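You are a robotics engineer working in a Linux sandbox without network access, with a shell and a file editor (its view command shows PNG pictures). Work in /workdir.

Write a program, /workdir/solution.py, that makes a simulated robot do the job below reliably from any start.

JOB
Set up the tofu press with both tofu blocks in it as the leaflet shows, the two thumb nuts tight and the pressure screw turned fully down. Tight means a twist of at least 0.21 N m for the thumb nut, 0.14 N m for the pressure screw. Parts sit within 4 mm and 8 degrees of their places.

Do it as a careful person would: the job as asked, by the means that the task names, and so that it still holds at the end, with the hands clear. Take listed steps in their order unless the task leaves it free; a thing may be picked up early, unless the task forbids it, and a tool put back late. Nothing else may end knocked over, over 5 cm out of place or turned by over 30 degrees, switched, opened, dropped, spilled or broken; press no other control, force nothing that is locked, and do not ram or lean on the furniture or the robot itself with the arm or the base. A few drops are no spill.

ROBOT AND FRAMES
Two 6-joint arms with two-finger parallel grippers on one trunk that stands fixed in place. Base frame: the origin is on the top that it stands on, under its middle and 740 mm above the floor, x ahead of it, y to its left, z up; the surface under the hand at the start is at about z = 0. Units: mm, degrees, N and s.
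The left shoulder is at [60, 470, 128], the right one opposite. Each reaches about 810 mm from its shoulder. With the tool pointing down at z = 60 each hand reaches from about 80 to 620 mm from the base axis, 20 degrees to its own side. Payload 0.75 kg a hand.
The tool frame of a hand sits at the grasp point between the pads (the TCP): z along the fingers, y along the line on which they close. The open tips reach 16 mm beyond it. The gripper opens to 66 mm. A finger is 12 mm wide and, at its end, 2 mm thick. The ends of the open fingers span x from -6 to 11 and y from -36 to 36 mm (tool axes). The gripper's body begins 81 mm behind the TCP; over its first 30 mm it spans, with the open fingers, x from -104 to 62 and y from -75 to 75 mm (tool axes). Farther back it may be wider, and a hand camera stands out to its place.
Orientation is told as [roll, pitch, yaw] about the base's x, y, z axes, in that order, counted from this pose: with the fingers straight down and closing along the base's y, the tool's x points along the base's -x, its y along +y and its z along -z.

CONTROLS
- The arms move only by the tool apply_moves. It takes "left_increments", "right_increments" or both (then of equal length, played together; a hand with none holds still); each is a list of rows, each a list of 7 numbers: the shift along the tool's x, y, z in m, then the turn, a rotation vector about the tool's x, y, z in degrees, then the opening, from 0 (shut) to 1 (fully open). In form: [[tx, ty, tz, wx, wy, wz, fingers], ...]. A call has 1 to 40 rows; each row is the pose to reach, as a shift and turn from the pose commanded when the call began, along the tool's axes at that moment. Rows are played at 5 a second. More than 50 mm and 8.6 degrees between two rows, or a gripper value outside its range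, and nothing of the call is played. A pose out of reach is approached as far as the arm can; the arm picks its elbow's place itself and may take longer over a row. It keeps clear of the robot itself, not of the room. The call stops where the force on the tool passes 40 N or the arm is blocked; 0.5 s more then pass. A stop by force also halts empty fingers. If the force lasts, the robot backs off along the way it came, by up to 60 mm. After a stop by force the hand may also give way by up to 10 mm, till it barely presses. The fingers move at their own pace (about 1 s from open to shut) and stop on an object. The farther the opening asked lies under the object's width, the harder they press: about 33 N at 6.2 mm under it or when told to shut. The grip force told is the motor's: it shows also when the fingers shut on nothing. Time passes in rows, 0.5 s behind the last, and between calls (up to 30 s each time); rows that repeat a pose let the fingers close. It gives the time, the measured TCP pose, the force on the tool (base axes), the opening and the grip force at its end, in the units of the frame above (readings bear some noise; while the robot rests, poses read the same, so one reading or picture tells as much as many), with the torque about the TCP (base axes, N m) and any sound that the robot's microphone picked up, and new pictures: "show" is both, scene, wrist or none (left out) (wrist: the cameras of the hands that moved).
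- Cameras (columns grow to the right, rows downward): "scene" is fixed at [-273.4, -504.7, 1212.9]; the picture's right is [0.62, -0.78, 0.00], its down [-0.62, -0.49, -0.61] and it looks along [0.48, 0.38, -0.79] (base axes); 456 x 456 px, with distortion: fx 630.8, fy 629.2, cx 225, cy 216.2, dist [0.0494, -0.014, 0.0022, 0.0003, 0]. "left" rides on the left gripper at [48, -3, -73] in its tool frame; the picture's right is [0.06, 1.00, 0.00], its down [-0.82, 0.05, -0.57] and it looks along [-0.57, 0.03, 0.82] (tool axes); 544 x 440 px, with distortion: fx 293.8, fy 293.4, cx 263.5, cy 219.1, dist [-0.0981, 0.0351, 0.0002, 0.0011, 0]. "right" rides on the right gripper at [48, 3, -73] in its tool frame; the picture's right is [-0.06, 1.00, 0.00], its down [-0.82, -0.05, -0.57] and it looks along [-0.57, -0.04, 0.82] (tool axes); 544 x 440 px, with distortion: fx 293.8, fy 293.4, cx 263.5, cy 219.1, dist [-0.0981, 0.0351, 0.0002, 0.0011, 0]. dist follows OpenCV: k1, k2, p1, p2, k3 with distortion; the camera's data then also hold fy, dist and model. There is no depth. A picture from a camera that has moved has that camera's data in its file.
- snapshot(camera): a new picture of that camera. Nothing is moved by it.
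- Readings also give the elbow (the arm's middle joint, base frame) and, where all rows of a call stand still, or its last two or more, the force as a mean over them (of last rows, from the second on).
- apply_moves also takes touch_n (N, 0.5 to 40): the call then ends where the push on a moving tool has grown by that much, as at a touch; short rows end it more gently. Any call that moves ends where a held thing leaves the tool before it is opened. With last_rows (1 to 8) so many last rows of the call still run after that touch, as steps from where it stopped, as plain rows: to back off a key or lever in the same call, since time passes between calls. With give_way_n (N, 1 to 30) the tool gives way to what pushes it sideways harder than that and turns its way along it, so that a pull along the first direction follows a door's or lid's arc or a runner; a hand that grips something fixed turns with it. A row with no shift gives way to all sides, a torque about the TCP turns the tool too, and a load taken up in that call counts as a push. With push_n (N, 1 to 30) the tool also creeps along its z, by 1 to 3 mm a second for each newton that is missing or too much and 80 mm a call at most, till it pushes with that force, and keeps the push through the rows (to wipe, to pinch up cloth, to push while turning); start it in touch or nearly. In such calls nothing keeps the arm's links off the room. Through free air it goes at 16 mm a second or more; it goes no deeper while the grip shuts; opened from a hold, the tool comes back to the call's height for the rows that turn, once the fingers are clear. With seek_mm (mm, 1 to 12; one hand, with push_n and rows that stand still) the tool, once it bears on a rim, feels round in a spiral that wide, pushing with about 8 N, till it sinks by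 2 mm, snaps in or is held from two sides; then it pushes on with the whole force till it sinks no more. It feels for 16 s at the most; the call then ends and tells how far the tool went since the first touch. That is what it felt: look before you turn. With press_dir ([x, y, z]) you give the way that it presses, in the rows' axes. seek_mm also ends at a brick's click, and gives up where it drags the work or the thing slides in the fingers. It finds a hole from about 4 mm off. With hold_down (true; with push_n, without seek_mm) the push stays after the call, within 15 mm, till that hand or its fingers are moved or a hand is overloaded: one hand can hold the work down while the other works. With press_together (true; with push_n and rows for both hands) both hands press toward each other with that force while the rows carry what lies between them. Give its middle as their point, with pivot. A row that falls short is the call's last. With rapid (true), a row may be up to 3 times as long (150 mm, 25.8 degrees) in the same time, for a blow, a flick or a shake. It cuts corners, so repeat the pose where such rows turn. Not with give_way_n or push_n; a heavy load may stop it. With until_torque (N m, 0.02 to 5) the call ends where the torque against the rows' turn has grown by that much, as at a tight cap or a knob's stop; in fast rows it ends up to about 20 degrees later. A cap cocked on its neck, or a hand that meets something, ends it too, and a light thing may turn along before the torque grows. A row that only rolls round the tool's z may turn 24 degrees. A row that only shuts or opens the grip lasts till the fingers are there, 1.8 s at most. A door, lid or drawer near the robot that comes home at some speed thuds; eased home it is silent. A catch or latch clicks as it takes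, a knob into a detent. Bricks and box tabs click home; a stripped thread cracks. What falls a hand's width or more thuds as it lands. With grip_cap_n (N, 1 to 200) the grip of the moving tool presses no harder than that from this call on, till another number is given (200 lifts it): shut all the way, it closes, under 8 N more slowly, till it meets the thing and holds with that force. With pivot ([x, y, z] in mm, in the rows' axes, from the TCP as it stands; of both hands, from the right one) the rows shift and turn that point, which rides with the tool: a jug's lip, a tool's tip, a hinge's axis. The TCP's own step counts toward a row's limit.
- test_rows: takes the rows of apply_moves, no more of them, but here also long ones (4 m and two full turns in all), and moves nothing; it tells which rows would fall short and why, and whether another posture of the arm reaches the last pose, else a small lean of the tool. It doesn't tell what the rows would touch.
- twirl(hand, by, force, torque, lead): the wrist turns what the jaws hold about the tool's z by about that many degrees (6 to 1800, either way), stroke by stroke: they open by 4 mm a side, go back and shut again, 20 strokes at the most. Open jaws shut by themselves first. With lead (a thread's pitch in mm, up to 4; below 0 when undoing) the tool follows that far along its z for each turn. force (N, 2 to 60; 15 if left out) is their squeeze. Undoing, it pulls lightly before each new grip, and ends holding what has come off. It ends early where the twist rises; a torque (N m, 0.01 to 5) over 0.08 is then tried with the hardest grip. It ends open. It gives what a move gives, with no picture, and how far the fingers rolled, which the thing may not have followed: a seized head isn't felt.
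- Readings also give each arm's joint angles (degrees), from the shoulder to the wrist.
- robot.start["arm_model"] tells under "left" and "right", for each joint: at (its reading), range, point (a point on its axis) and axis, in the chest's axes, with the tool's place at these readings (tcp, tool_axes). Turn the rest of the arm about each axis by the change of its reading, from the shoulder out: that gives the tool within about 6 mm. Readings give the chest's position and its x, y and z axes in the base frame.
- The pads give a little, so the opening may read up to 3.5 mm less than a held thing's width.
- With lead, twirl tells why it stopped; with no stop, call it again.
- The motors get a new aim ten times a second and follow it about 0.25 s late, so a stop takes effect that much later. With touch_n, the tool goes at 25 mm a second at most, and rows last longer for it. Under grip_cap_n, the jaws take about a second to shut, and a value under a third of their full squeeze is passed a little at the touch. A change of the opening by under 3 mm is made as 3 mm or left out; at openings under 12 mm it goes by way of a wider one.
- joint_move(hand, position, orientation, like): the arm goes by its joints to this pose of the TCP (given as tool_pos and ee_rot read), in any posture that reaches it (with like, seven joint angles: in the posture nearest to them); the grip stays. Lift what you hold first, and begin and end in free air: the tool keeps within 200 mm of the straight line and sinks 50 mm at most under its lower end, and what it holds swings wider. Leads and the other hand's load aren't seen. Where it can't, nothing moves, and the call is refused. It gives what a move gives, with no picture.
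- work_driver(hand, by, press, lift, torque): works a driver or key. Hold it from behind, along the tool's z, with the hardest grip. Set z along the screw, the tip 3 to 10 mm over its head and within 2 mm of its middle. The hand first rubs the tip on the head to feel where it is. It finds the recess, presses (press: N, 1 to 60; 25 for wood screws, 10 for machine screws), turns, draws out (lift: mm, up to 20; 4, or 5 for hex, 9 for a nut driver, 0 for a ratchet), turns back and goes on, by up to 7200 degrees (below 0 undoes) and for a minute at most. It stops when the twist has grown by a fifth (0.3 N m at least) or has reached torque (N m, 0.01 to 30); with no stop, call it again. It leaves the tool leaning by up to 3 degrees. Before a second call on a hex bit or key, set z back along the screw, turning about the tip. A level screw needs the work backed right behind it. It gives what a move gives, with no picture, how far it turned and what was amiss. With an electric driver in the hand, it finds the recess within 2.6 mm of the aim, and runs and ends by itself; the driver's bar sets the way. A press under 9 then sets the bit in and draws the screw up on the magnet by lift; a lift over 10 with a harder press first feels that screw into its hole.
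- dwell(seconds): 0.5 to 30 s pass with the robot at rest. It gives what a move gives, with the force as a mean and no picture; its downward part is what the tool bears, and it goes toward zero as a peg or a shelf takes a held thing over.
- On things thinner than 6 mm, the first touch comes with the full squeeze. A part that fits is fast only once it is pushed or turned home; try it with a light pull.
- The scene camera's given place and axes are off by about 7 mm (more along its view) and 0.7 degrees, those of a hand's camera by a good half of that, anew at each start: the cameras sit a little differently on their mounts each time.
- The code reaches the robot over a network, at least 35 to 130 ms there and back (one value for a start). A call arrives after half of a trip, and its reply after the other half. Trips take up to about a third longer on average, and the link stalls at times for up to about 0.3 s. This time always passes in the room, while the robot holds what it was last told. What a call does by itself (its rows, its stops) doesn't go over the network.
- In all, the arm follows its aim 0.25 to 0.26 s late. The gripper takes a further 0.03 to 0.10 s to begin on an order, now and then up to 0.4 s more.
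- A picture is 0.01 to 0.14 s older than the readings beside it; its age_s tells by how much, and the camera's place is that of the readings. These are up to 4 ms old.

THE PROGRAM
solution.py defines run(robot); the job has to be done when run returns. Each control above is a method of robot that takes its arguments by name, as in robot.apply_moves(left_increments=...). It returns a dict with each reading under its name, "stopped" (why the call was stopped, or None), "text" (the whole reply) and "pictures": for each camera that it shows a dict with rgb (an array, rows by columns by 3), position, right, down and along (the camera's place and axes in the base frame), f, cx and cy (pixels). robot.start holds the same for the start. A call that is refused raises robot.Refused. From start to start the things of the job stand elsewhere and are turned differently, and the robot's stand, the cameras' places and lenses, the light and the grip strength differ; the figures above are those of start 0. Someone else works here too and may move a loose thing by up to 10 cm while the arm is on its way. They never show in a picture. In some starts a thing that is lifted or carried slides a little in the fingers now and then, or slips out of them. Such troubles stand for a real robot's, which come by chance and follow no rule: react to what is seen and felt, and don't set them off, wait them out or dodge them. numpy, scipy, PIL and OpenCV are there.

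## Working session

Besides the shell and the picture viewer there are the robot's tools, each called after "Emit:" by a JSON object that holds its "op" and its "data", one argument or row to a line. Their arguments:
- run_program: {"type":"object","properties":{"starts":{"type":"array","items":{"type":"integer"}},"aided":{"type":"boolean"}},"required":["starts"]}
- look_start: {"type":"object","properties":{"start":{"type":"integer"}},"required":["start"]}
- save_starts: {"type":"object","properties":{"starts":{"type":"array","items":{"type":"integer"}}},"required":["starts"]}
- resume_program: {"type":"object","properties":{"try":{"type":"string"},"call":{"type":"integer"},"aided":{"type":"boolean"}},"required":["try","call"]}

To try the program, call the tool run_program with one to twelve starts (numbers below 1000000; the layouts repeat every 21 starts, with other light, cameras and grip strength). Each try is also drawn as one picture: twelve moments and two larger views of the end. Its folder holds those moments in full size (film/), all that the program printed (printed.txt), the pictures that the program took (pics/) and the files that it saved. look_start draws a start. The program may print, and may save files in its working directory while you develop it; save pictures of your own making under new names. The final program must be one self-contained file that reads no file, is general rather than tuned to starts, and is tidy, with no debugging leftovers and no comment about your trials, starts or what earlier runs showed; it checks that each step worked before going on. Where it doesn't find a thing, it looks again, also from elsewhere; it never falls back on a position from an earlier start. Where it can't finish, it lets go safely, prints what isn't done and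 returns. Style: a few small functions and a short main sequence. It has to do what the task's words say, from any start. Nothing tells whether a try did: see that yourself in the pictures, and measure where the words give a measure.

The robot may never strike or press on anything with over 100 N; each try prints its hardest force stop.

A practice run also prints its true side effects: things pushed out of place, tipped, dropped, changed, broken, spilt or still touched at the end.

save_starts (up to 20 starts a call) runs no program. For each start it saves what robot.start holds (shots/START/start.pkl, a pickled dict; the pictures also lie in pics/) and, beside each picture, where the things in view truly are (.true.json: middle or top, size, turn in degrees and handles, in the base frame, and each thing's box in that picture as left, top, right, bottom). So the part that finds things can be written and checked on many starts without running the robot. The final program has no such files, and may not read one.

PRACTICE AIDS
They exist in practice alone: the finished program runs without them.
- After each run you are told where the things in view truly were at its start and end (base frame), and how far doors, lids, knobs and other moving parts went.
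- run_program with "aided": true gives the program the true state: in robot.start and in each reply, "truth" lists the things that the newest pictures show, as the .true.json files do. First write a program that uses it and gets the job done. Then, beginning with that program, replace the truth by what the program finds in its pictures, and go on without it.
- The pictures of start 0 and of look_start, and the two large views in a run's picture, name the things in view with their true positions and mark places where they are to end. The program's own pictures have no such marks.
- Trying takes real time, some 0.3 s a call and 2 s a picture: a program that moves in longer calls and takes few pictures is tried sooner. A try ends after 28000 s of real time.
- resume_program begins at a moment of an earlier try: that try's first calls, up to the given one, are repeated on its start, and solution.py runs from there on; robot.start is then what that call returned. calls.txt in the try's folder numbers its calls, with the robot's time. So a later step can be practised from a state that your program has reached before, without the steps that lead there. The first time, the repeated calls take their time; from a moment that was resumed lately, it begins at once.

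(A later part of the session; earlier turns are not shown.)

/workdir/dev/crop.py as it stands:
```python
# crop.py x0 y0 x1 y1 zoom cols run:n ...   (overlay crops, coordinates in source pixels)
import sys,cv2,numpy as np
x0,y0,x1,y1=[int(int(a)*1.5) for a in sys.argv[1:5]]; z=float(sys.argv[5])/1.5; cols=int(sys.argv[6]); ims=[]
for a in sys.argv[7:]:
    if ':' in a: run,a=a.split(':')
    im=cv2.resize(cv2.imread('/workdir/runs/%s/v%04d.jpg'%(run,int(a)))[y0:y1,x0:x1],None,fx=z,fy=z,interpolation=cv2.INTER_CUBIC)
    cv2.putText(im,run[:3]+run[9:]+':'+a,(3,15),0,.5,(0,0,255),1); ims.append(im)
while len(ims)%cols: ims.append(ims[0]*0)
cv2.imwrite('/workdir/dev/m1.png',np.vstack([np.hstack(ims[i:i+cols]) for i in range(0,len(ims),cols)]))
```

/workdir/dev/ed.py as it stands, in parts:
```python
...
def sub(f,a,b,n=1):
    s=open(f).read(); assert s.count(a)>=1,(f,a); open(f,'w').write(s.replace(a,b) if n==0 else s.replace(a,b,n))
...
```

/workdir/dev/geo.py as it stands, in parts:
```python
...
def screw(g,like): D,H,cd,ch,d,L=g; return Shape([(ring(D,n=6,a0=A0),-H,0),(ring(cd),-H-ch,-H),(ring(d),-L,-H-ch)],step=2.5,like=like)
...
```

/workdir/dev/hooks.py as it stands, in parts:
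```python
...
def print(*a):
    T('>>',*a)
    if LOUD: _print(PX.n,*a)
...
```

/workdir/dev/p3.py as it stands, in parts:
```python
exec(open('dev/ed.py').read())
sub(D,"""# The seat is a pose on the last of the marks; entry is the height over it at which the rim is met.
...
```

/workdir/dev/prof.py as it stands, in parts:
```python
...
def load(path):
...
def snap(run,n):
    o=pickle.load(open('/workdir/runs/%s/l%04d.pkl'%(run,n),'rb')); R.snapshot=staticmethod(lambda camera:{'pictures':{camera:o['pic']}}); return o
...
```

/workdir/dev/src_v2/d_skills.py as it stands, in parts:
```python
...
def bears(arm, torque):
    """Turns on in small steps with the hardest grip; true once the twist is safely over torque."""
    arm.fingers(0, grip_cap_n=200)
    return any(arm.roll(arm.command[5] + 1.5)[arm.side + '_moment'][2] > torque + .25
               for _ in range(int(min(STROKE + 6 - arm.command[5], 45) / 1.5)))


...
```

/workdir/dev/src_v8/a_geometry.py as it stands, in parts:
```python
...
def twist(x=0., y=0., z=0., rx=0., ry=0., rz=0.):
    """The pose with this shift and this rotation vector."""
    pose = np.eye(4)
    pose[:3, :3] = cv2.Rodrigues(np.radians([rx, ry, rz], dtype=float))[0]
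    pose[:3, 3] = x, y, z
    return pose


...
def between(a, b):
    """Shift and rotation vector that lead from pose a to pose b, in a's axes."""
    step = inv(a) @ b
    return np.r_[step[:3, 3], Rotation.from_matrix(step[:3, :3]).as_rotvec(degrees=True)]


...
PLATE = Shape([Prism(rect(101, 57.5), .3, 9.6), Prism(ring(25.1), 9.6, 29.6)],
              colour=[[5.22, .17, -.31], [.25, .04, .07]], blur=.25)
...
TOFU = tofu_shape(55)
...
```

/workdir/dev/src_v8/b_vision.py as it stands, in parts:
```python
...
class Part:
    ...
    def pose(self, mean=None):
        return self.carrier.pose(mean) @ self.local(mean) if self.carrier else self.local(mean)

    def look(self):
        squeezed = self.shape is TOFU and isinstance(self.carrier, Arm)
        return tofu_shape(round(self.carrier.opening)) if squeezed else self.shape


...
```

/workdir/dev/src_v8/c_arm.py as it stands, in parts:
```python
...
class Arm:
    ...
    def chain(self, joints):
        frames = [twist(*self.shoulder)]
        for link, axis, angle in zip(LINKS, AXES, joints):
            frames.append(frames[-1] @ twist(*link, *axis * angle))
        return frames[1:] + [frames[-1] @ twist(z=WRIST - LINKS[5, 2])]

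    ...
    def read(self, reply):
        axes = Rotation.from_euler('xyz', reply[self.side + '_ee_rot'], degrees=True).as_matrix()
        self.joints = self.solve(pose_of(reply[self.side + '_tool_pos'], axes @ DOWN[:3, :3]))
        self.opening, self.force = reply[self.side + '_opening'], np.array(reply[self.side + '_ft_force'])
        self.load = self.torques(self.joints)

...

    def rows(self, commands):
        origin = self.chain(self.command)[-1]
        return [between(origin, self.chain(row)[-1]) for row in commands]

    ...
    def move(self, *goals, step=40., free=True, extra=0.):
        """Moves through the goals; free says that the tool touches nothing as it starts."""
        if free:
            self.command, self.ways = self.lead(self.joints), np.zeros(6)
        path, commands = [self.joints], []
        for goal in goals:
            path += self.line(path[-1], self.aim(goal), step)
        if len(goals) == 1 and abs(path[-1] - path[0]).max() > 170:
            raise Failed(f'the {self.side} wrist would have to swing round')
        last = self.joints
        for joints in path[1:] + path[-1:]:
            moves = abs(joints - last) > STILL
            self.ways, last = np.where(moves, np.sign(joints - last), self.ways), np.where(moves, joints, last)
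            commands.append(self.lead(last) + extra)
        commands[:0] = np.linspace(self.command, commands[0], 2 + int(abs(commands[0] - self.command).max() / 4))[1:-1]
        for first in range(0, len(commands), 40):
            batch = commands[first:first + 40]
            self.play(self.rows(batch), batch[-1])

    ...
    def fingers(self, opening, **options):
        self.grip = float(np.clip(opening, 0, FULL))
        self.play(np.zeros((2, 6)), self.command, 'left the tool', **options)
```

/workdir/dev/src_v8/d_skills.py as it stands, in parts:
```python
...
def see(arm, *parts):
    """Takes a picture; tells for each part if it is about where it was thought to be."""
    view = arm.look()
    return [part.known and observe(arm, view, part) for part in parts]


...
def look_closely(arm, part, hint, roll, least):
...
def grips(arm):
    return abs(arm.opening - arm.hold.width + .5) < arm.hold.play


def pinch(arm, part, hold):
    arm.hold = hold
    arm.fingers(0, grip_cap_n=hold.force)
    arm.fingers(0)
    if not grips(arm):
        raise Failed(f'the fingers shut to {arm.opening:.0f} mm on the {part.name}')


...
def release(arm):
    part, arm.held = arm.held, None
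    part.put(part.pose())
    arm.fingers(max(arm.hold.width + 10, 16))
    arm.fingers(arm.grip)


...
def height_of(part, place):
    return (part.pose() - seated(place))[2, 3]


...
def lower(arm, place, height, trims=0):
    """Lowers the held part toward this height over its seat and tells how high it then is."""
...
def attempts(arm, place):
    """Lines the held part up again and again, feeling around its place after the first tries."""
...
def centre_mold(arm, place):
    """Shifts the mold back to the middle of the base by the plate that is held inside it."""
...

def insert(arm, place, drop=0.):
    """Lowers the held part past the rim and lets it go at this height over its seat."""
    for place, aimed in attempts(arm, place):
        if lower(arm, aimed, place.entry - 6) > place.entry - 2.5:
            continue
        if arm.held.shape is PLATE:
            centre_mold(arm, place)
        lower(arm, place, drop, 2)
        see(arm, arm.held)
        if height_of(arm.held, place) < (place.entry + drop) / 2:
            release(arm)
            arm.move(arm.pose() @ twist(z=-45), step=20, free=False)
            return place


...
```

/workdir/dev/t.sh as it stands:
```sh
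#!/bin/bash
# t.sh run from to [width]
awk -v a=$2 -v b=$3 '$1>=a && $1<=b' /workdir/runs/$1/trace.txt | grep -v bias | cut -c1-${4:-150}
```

```bash
cd /workdir; grep -n ">>" runs/062_start222/trace.txt | tail -32 | cut -c1-150 | head -14;  dev/t.sh 062_start222 680 775 170 | grep -v "apply\|test" | head -90
```

```text
881:559 >> == step 10 second nut
915:582 >> lowered thumb nut 14.5 [ 0.2  0.  14. ] [-0.3 -0.1  0.2]
925:587 >> lowered thumb nut 1.5 [0.9 0.1 7.3] [-0.3 -0.6  0.2]
948:605 >> regrip [ 0.  -0.9  6.8]
966:618 >> regrip [ 0.  -0.9  5.9]
983:630 >> regrip [ 0.1 -0.8  4.8]
1000:642 >> regrip [ 0.1 -0.9  3.8]
1017:654 >> regrip [ 0.2 -0.8  2.8]
1035:667 >> regrip [ 0.1 -0.8  1.6]
1052:679 >> regrip [ 0.2 -0.8  0.5]
1073:695 >> regrip [-0.2 -0.7 -0.2]
1091:712 >> strain 0.34
1099:716 >> off thumb nut [ 0.1 -0.7 -0.3  0.   0.   1.5]
1100:716 >> The thumb nut is down and has borne 0.34 N m.
684    obs base 0.7298472877530855 r0.73 s1.00/68 shift [ 0.5 -0.1 -0.   0.   0.   0.1] at [231.1 -28.3  -0.2]
684    obs cross bar 0.5741793438490789 r0.57 s0.96/30 shift [-0. -0.  0.  0.  0.  0.] at [230.7 -27.7 113.6]
684    obs thumb nut 0.8343255691083874 r0.83 s0.90/60 shift [-0.1 -0.7 -0.7  0.1 -0.   8.4] at [139.3 -14.9 133. ]
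693    glide True [-0.1  0.5  1. ] [ 0.5  0.2 -0.2]
695 >> regrip [-0.2 -0.7 -0.2]
712 >> strain 0.34
716    obs base 0.7320557209081776 r0.73 s1.00/84 shift [ 0.2 -0.5 -0.  -0.   0.   0.1] at [230.9 -27.6  -0.2]
716    obs cross bar 0.5980610855446021 r0.60 s0.82/64 r0.59 s0.82/63 shift [-0. -0.  0. -0.  0. -0.] at [230.3 -27.2 113.6]
716    obs thumb nut 0.8195447595541288 r0.82 s0.90/60 shift [ 0.1 -0.7 -0.3  0.   0.   1.5] at [139.3 -14.5 132.9]
716 >> off thumb nut [ 0.1 -0.7 -0.3  0.   0.   1.5]
716 >> The thumb nut is down and has borne 0.34 N m.
716 >> == step 11 pressure screw
718    obs screw holder 0 r0.18 r0.18 r0.21 r0.36 shift [ 0.  0.  0.  0. -0. -0.] at [ 433.9 -288.     6.4]
718    search SCREW 0.93 [ 495.6 -122.4   22.7]
718    search SCREW 0.86 [ 498.1 -121.6   21.8]
718    search SCREW 0.61 [ 481.4 -132.1   54. ]
718    search SCREW 0.66 [ 492.8 -122.3    8.8]
721    search SCREW 0.45 [147.8 -16.7 156.6]
721    search SCREW 0.56 [114.6 -60.7 180.2]
721    search SCREW 0.59 [323.9 -36.   21.5]
723    search SCREW 0.66 [132.4 -34.  158.2]
723    search SCREW 0.65 [155.8 -38.  180.1]
723    search SCREW 0.54 [166.5 -65.4  24.3]
725    search SCREW 0.57 [173.8 -18.5 157.2]
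725    search SCREW 0.58 [337.6 -26.9 179. ]
725    search SCREW 0.54 [146.6 -44.9  20.2]
725 >> pressure screw: the pressure screw is nowhere to be seen
729    obs base 0.7881338391480884 r0.79 s0.75/265 r0.78 s0.75/276 r0.80 s0.81/266 shift [-0.1 -0.7 -0.  -0.   0.   0.1] at [231.  -27.   -0.2]
730    obs mold 0.7770848606981563 r0.78 s0.85/224 r0.78 s0.82/224 shift [ 0.  0.  0.  0.  0. -0.] at [231.5 -26.6  26.4]
730    obs cross bar 0.7820638853115662 r0.78 s0.95/171 shift [ 0.  -0.1 -0.   0.   0.  -0. ] at [230.5 -27.1 113.5]
732    obs screw holder 0 r0.20 r0.21 r0.22 r0.45 shift [-0.  0.  0. -0. -0.  0.] at [ 434.  -288.     6.4]
732    search SCREW 0.91 [ 495.4 -122.3   21.8]
732    search SCREW 0.89 [ 499.1 -119.4   19.3]
732    search SCREW 0.58 [ 482.2 -131.8   53.1]
732    search SCREW 0.63 [ 494.4 -122.4    8.7]
735    search SCREW 0.54 [176.4 -74.8 157. ]
735    search SCREW 0.62 [119.4 -58.5 181.3]
735    search SCREW 0.61 [322.2 -37.4  21.4]
737    search SCREW 0.63 [129.5 -33.9 155.7]
737    search SCREW 0.65 [153.8 -38.3 179.1]
737    search SCREW 0.56 [163.9 -65.   20.9]
739    search SCREW 0.51 [158.7 -43.6 156.5]
739    search SCREW 0.6 [339.8 -26.1 179.1]
739    search SCREW 0.53 [147.1 -45.4  20.8]
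739 >> pressure screw: the pressure screw is nowhere to be seen
743    obs base 0.761836674276445 r0.76 s0.74/277 r0.79 s0.84/272 r0.77 s0.76/267 shift [ 0.1 -0.2 -0.  -0.   0.   0.1] at [230.9 -27.   -0.2]
744    obs mold 0.7768193863741791 r0.78 s0.85/224 r0.78 s0.84/224 shift [ 0.  0.  0.  0.  0. -0.] at [231.5 -26.7  26.4]
744    obs cross bar 0.7976140042629886 r0.80 s0.96/169 shift [ 0. -0. -0.  0.  0. -0.] at [230.5 -27.  113.4]
746    obs screw holder 0 r0.25 r0.24 r0.24 r0.23 shift [ 0.  0.  0.  0. -0.  0.] at [ 434.  -288.     6.4]
746    search SCREW 0.92 [ 496.8 -121.4   19.7]
746    search SCREW 0.88 [ 497.6 -121.4   21.8]
746    search SCREW 0.61 [ 482.4 -131.4   52.8]
746    search SCREW 0.59 [ 493.8 -120.7    8.2]
748    search SCREW 0.85 [ 496.2 -121.4   23. ]
748    search SCREW 0.72 [ 500.2 -118.5   20.2]
748    search SCREW 0.51 [ 477.5 -125.5   53.7]
748    search SCREW 0.62 [ 496.2 -122.1    8.2]
748    obs pressure screw 0.854785401626931 r0.85 s0.88/86 r0.86 s0.91/88 shift [-1.1 -0.7  0.2  0.1 -0.7  1.2] at [ 495.8 -122.    24.1]
751    obs pressure screw 0.8761791632629456 r0.88 s0.95/86 shift [-0.9 -0.6 -0.3 -0.  -0.6 -2.1] at [ 495.1 -122.1   25. ]
753    obs pressure screw 0.8738896569303214 r0.87 s0.92/85 shift [-0.3 -0.   0.  -0.  -0.3  0.3] at [ 495.2 -122.1   25.3]
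758    glide False [ 0.6 -0.2 -4.4] [ 0.8 -0.1 -0. ]
762    obs pressure screw 0.8790650971522955 r0.88 s0.89/67 r0.87 s0.84/64 shift [ 0.   0.   0.1 -0.   0.  -0. ] at [ 494.3 -123.    56.1]
773    glide True [-0.1 -0.3  0. ] [-0.2 -0.5 -0.2]
```

```bash
cd /workdir; dev/t.sh 062_start222 717 722 260 | grep -v search;  dev/t.sh 062_start222 731 735 260 | grep -v search; dev/t.sh 062_start222 745 790 200 | grep -v "search\|obs"; python3 dev/crop.py 0 0 544 440 1 2 062_start222:718 748 753 762
```

```text
717 apply r [ 425.4 -175.9  244. ] F [6.4 5.2 2.6] M 0.05 op 65.8 0.1 
718    obs screw holder 0 r0.18 r0.18 r0.21 r0.36 shift [ 0.  0.  0.  0. -0. -0.] at [ 433.9 -288.     6.4]
720 apply r [213.  -63.4 235.2] F [-1.7 -7.6 -4.7] M 0.04 op 65.8 0.0 
722 apply r [262.3 -44.  226.9] F [-3.8 -7.8 -4.1] M -0.07 op 65.8 0.2 
731 apply r [ 422.8 -178.2  241.5] F [-5.2 -4.  -3. ] M 0.1 op 65.8 0.1 
732    obs screw holder 0 r0.20 r0.21 r0.22 r0.45 shift [-0.  0.  0. -0. -0.  0.] at [ 434.  -288.     6.4]
734 apply r [218.5 -58.4 229.5] F [-1.9 -7.3 -4.3] M 0.08 op 65.8 0.0 
745 apply r [ 421.5 -178.9  242.1] F [-5.6 -4.9 -4.1] M 0.01 op 65.8 0.0 
747 apply r [ 474.7 -135.6  114.1] F [0.6 1.  2.4] M -0.06 op 65.8 0.1 
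749 test every row is in reach
750 apply r [464.3 -84.8  90.8] F [5.1 4.8 2.3] M 0.05 op 65.8 0.0 
752 apply r [467.6 -86.5  41. ] F [-8.7 -8.7 -0.5] M -0.04 op 29.9 0.1 
754 apply r [471.3 -86.7  38.7] F [0.5 1.  1.5] M 0.03 op 23.7 0.1 
755 apply r [470.4 -86.6  33.8] F [1.2 1.8 1.9] M 0.08 op 23.7 0.1 
756 apply r [470.1 -89.   28.7] F [-2.8 -1.5  1.3] M 0.02 op 23.7 0.0 
757 apply r [470.  -89.3  27.6] F [-2.  -1.3  4.7] M -0.03 op 23.9 0.1 
758 apply r [470.3 -89.1  27.5] F [-3.2 -2.2 10.4] M -0.05 op 24.6 2.6 
758    glide False [ 0.6 -0.2 -4.4] [ 0.8 -0.1 -0. ]
759 apply r [471.5 -87.6  26.9] F [-1.3 -0.3  8.2] M -0.06 op 9.0 32.9 {'grip_cap_n': 200}
760 apply r [471.5 -87.6  26.9] F [0.7 3.6 9.3] M -0.09 op 9.0 33.1 
761 apply r [469.8 -89.4  57.5] F [-1.6 -2.  -3.1] M -0.06 op 9.0 33.1 
763 test every row is in reach
764 apply r [ 300.4 -229.9  120.3] F [0.4 1.3 1.3] M -0.02 op 9.0 32.7 
765 apply r [ 298.7 -229.2   57.7] F [0.5 0.4 1.5] M -0.03 op 9.0 33.2 
766 apply r [ 295.5 -230.8   52.1] F [-0.2 -1.2  1.6] M -0.06 op 8.7 33.1 
767 apply r [ 296.5 -229.7   47.5] F [0.4 0.8 1.9] M -0.07 op 8.7 32.6 
768 apply r [ 296.4 -228.9   43.3] F [-0.4  0.8  2.9] M 0.09 op 8.7 33.4 
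769 apply r [ 295.3 -230.1   39.1] F [1.  0.5 3.2] M -0.07 op 8.7 32.4 
770 apply r [ 295.9 -229.6   34.8] F [0.4 0.8 1.9] M -0.07 op 8.7 33.3 
771 apply r [ 296.3 -229.9   30.7] F [0.5 0.5 1.3] M -0.02 op 8.7 32.5 
772 apply r [ 295.7 -230.    27.5] F [1.8 1.1 2.4] M -0.04 op 8.7 33.2 
773 apply r [ 295.8 -229.3   24.7] F [0.4 0.6 1.5] M -0.07 op 8.7 32.7 
773    glide True [-0.1 -0.3  0. ] [-0.2 -0.5 -0.2]
774 apply r [ 294.3 -229.4   23.6] F [-0.6 -1.1  0.3] M -0.06 op 19.8 0.1 
775 apply r [ 294.3 -229.4   23.6] F [-0.8 -0.8  1.7] M -0.05 op 19.8 0.0 
776 apply r [ 293.1 -229.2   74. ] F [-0.3 -1.5 -3.2] M 0.06 op 19.8 0.1 
777 apply r [ 240.2 -251.   259.2] F [ 0.9  1.1 -1.8] M -0.06 op 66.0 0.0 
779 apply r [ 251.8 -225.4  115.4] F [0.5 0.6 2.2] M 0.01 op 66.0 0.0 
781 test every row is in reach
782 apply r [ 229.1 -193.1   84.8] F [0.3 0.9 2.1] M 0.01 op 66.0 0.0 
784 apply r [ 242.6 -194.3   55.1] F [-0.3  1.6  1.8] M -0.09 op 58.0 0.0 
786 apply r [ 245.1 -197.9   52.2] F [ 0.7  5.5 -0.4] M 0.04 op 52.0 0.2 
787 apply r [ 245.9 -200.3   47.5] F [0.3 1.  2.1] M 0.0 op 52.0 0.0 
788 apply r [ 250.3 -202.2   43.4] F [-0.2  0.4  1.8] M -0.02 op 52.0 0.1 
789 apply r [ 251.8 -203.6   38.7] F [-1.   0.5  1. ] M 0.0 op 52.0 0.0 
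790 apply r [ 254.7 -203.9   34.5] F [0.5 2.4 2.2] M -0.03 op 52.0 0.0 
```

View /workdir/dev/m1.png

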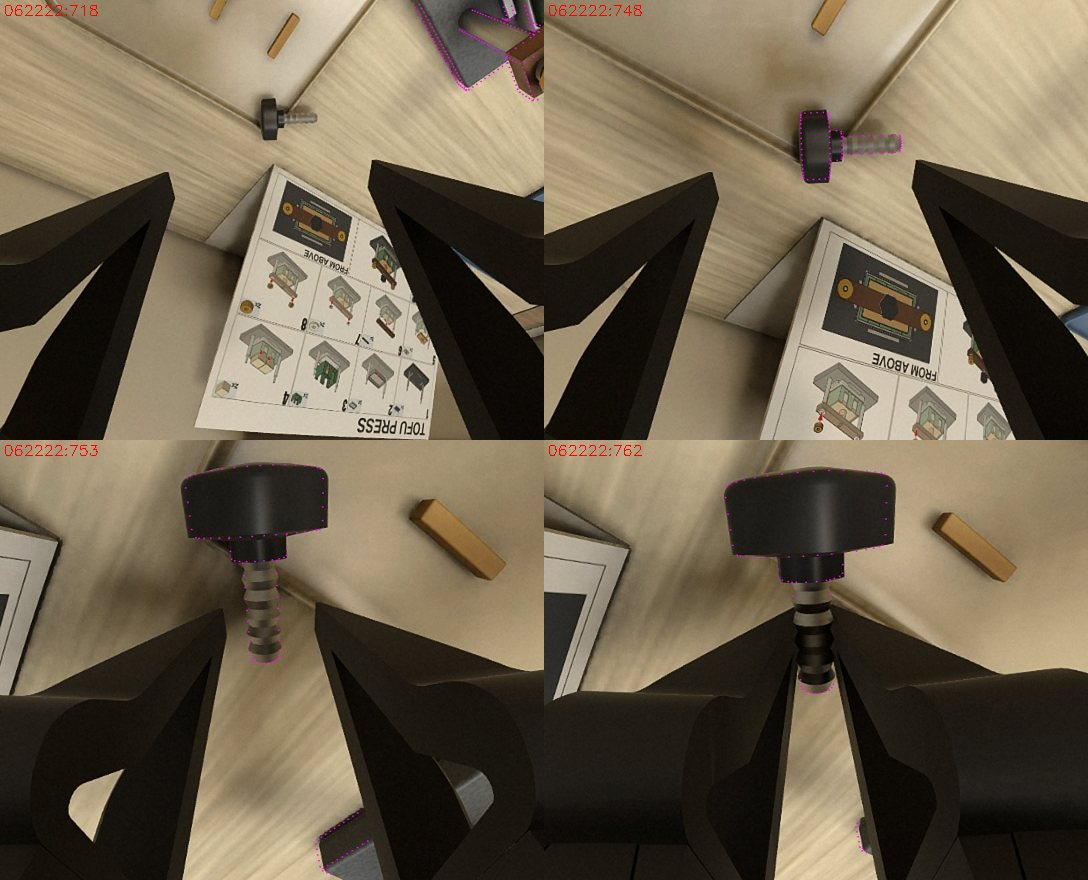

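```bash
cd /workdir; grep -n "^7[123][0-9]\b" runs/062_start222/calls.txt | cut -c1-400 | sed -n 7,12p; python3 - <<'E'
import glob,re
for f in sorted(glob.glob('runs/0[5-6]*/calls.txt')):
    for l in open(f):
        if 'efus' in l: print(f[5:18],l.strip()[:200])
E
grep -h "refused" runs/0[4-6]*/trace.txt | cut -c1-250 | head
```

```text
716:716 1058.4 s snapshot
717:717 1065.2 s apply_moves
718:718 1065.3 s snapshot
719:719 1073.0 s apply_moves
720:720 1073.1 s snapshot
721:721 1087.0 s apply_moves
639 >> pressure screw: the right arm refused to move: row 13 steps farther than a row can; nothing moved
648 >> pressure screw: the right arm refused to move: row 13 steps farther than a row can; nothing moved
657 >> pressure screw: the right arm refused to move: row 12 steps farther than a row can; nothing moved
666 >> pressure screw: the right arm refused to move: row 13 steps farther than a row can; nothing moved
675 >> pressure screw: the right arm refused to move: row 12 steps farther than a row can; nothing moved
```

```bash
cd /workdir; grep -l "refused" runs/0[4-6]*/trace.txt; cat > dev/o12.py <<'E'
exec(open('/workdir/dev/prof.py').read().split("if __name__")[0])
np.set_printoptions(precision=1,suppress=True,linewidth=200)
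b=load('/workdir/runs/062_start222/ck11.pkl'); snap('062_start222',718); a=b.right; a.look(); b.screw.anchor=None
def play(rows,command,*x,**k):
    P=[twist(*r) for r in [np.zeros(6)]+list(rows)]
    print(np.array([norm(between(p,q).reshape(2,3),axis=1) for p,q in zip(P,P[1:])]).T); raise SystemExit
a.play=play
look_closely(a,b.screw,np.array([495.6,-122.4]),0,.72)
E
python3 dev/o12.py
```

```text
runs/045_start90/trace.txt
[[ 6.7 22.  34.8 18.6 14.7 50.6 21.5  0. ]
 [ 0.7  2.1  3.1  1.7  0.6  1.2  0.2  0. ]]
```

```bash
cd /workdir; python3 - <<'E'
exec(open('dev/ed.py').read())
sub(C,'''        commands[:0] = np.linspace(self.command, commands[0], 2 + int(abs(commands[0] - self.command).max() / 4))[1:-1]
''','''        commands = self.paced(commands)
''')
sub(C,'''    def rows(self, commands):
''','''    def paced(self, commands):
        """These commands with others in between wherever a step is too long for one row."""
        paced = [self.command]
        for command in commands:
            step = between(self.chain(paced[-1])[-1], self.chain(command)[-1])
            paced += list(np.linspace(paced[-1], command, 2 + int(max(norm(step[:3]) / 48, norm(step[3:]) / 8)))[1:])
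        return paced[1:]

    def rows(self, commands):
''')
sub(D,'''def pinch(arm, part, hold):
    arm.hold = hold
    arm.fingers(0, grip_cap_n=hold.force)
    arm.fingers(0)
''','''def squeeze(arm, force):
    arm.fingers(0, grip_cap_n=float(force))
    arm.fingers(0)


def pinch(arm, part, hold):
    """Shuts the fingers on a part; tofu is held just firmly enough once it has given by 7 mm."""
    arm.hold = hold
    squeeze(arm, hold.force)
    if part.shape is TOFU and grips(arm) and arm.opening > 48.6:
        squeeze(arm, hold.force * (1 + (arm.opening - 48) / 6))
''')
sub(D,'''def insert(arm, place, drop=0.):
    """Lowers the held part past the rim and lets it go at this height over its seat."""
    for place, aimed in attempts(arm, place):
        if lower(arm, aimed, place.entry - 6) > place.entry - 2.5:
            continue
        if arm.held.shape is PLATE:
            centre_mold(arm, place)
        lower(arm, place, drop, 2)
        see(arm, arm.held)
        if height_of(arm.held, place) < (place.entry + drop) / 2:
            release(arm)
''','''def goes_down(arm, place, drop):
    """Lowers the held part to this height and tells if it has come along; tofu shows best half way in."""
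    part = arm.held
    height = 30 if part.shape is TOFU else drop
    lower(arm, place, height, 2)
    upright = see(arm, part)[0] and part.pose()[2, 2] > .985
    if height_of(part, place) > (place.entry + height) / 2:
        return False
    return height == drop or upright and lower(arm, place, drop, 2) < drop + 10


def insert(arm, place, drop=0.):
    """Lowers the held part past the rim and lets it go at this height over its seat."""
    for place, aimed in attempts(arm, place):
        if lower(arm, aimed, place.entry - 6) > place.entry - 2.5:
            continue
        if arm.held.shape is PLATE:
            centre_mold(arm, place)
        if goes_down(arm, place, drop):
            release(arm)
''')
sub(J,'''    arm.fingers(0, grip_cap_n=200)
    arm.fingers(0)
''','''    squeeze(arm, 200)
''')
E
grep -n "def attempts" -A12 src/d_skills.py; cat dev/build.sh; LOUD=0 dev/build.sh 6
```

```text
379:def attempts(arm, place):
380-    """Lines the held part up again and again, feeling around its place after the first tries."""
381-    place = best_way_round(arm, place)
382-    for aside in (0, 0, 1.5, 1.5):
383-        aimed = place._replace(seat=place.seat @ twist(*aside * unit(RANDOM.normal(size=2))))
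384-        line_up(arm, aimed)
385-        yield place, aimed
386-        arm.held.loosen(1)
387-        arm.move(twist(z=20) @ arm.pose(), free=False)
388-    name = arm.held.name
389-    put_back(arm)
390-    raise Failed(f'the {name} does not go in')
391-
#!/bin/bash
# usage: build.sh [stop] [resume.pkl] [extra.py]
cd /workdir; cat src/[a-e]_*.py > solution.py
echo "STOP=${1:-99}; RESUME='${2:+/workdir/$2}'; LOUD=${LOUD:-1}" >> solution.py
cat dev/hooks.py $3 >> solution.py
[ -n "$2" ] && python3 -c "import pickle;print('resume at call',pickle.load(open('$2','rb'))['n'])"
python3 -m py_compile solution.py
```

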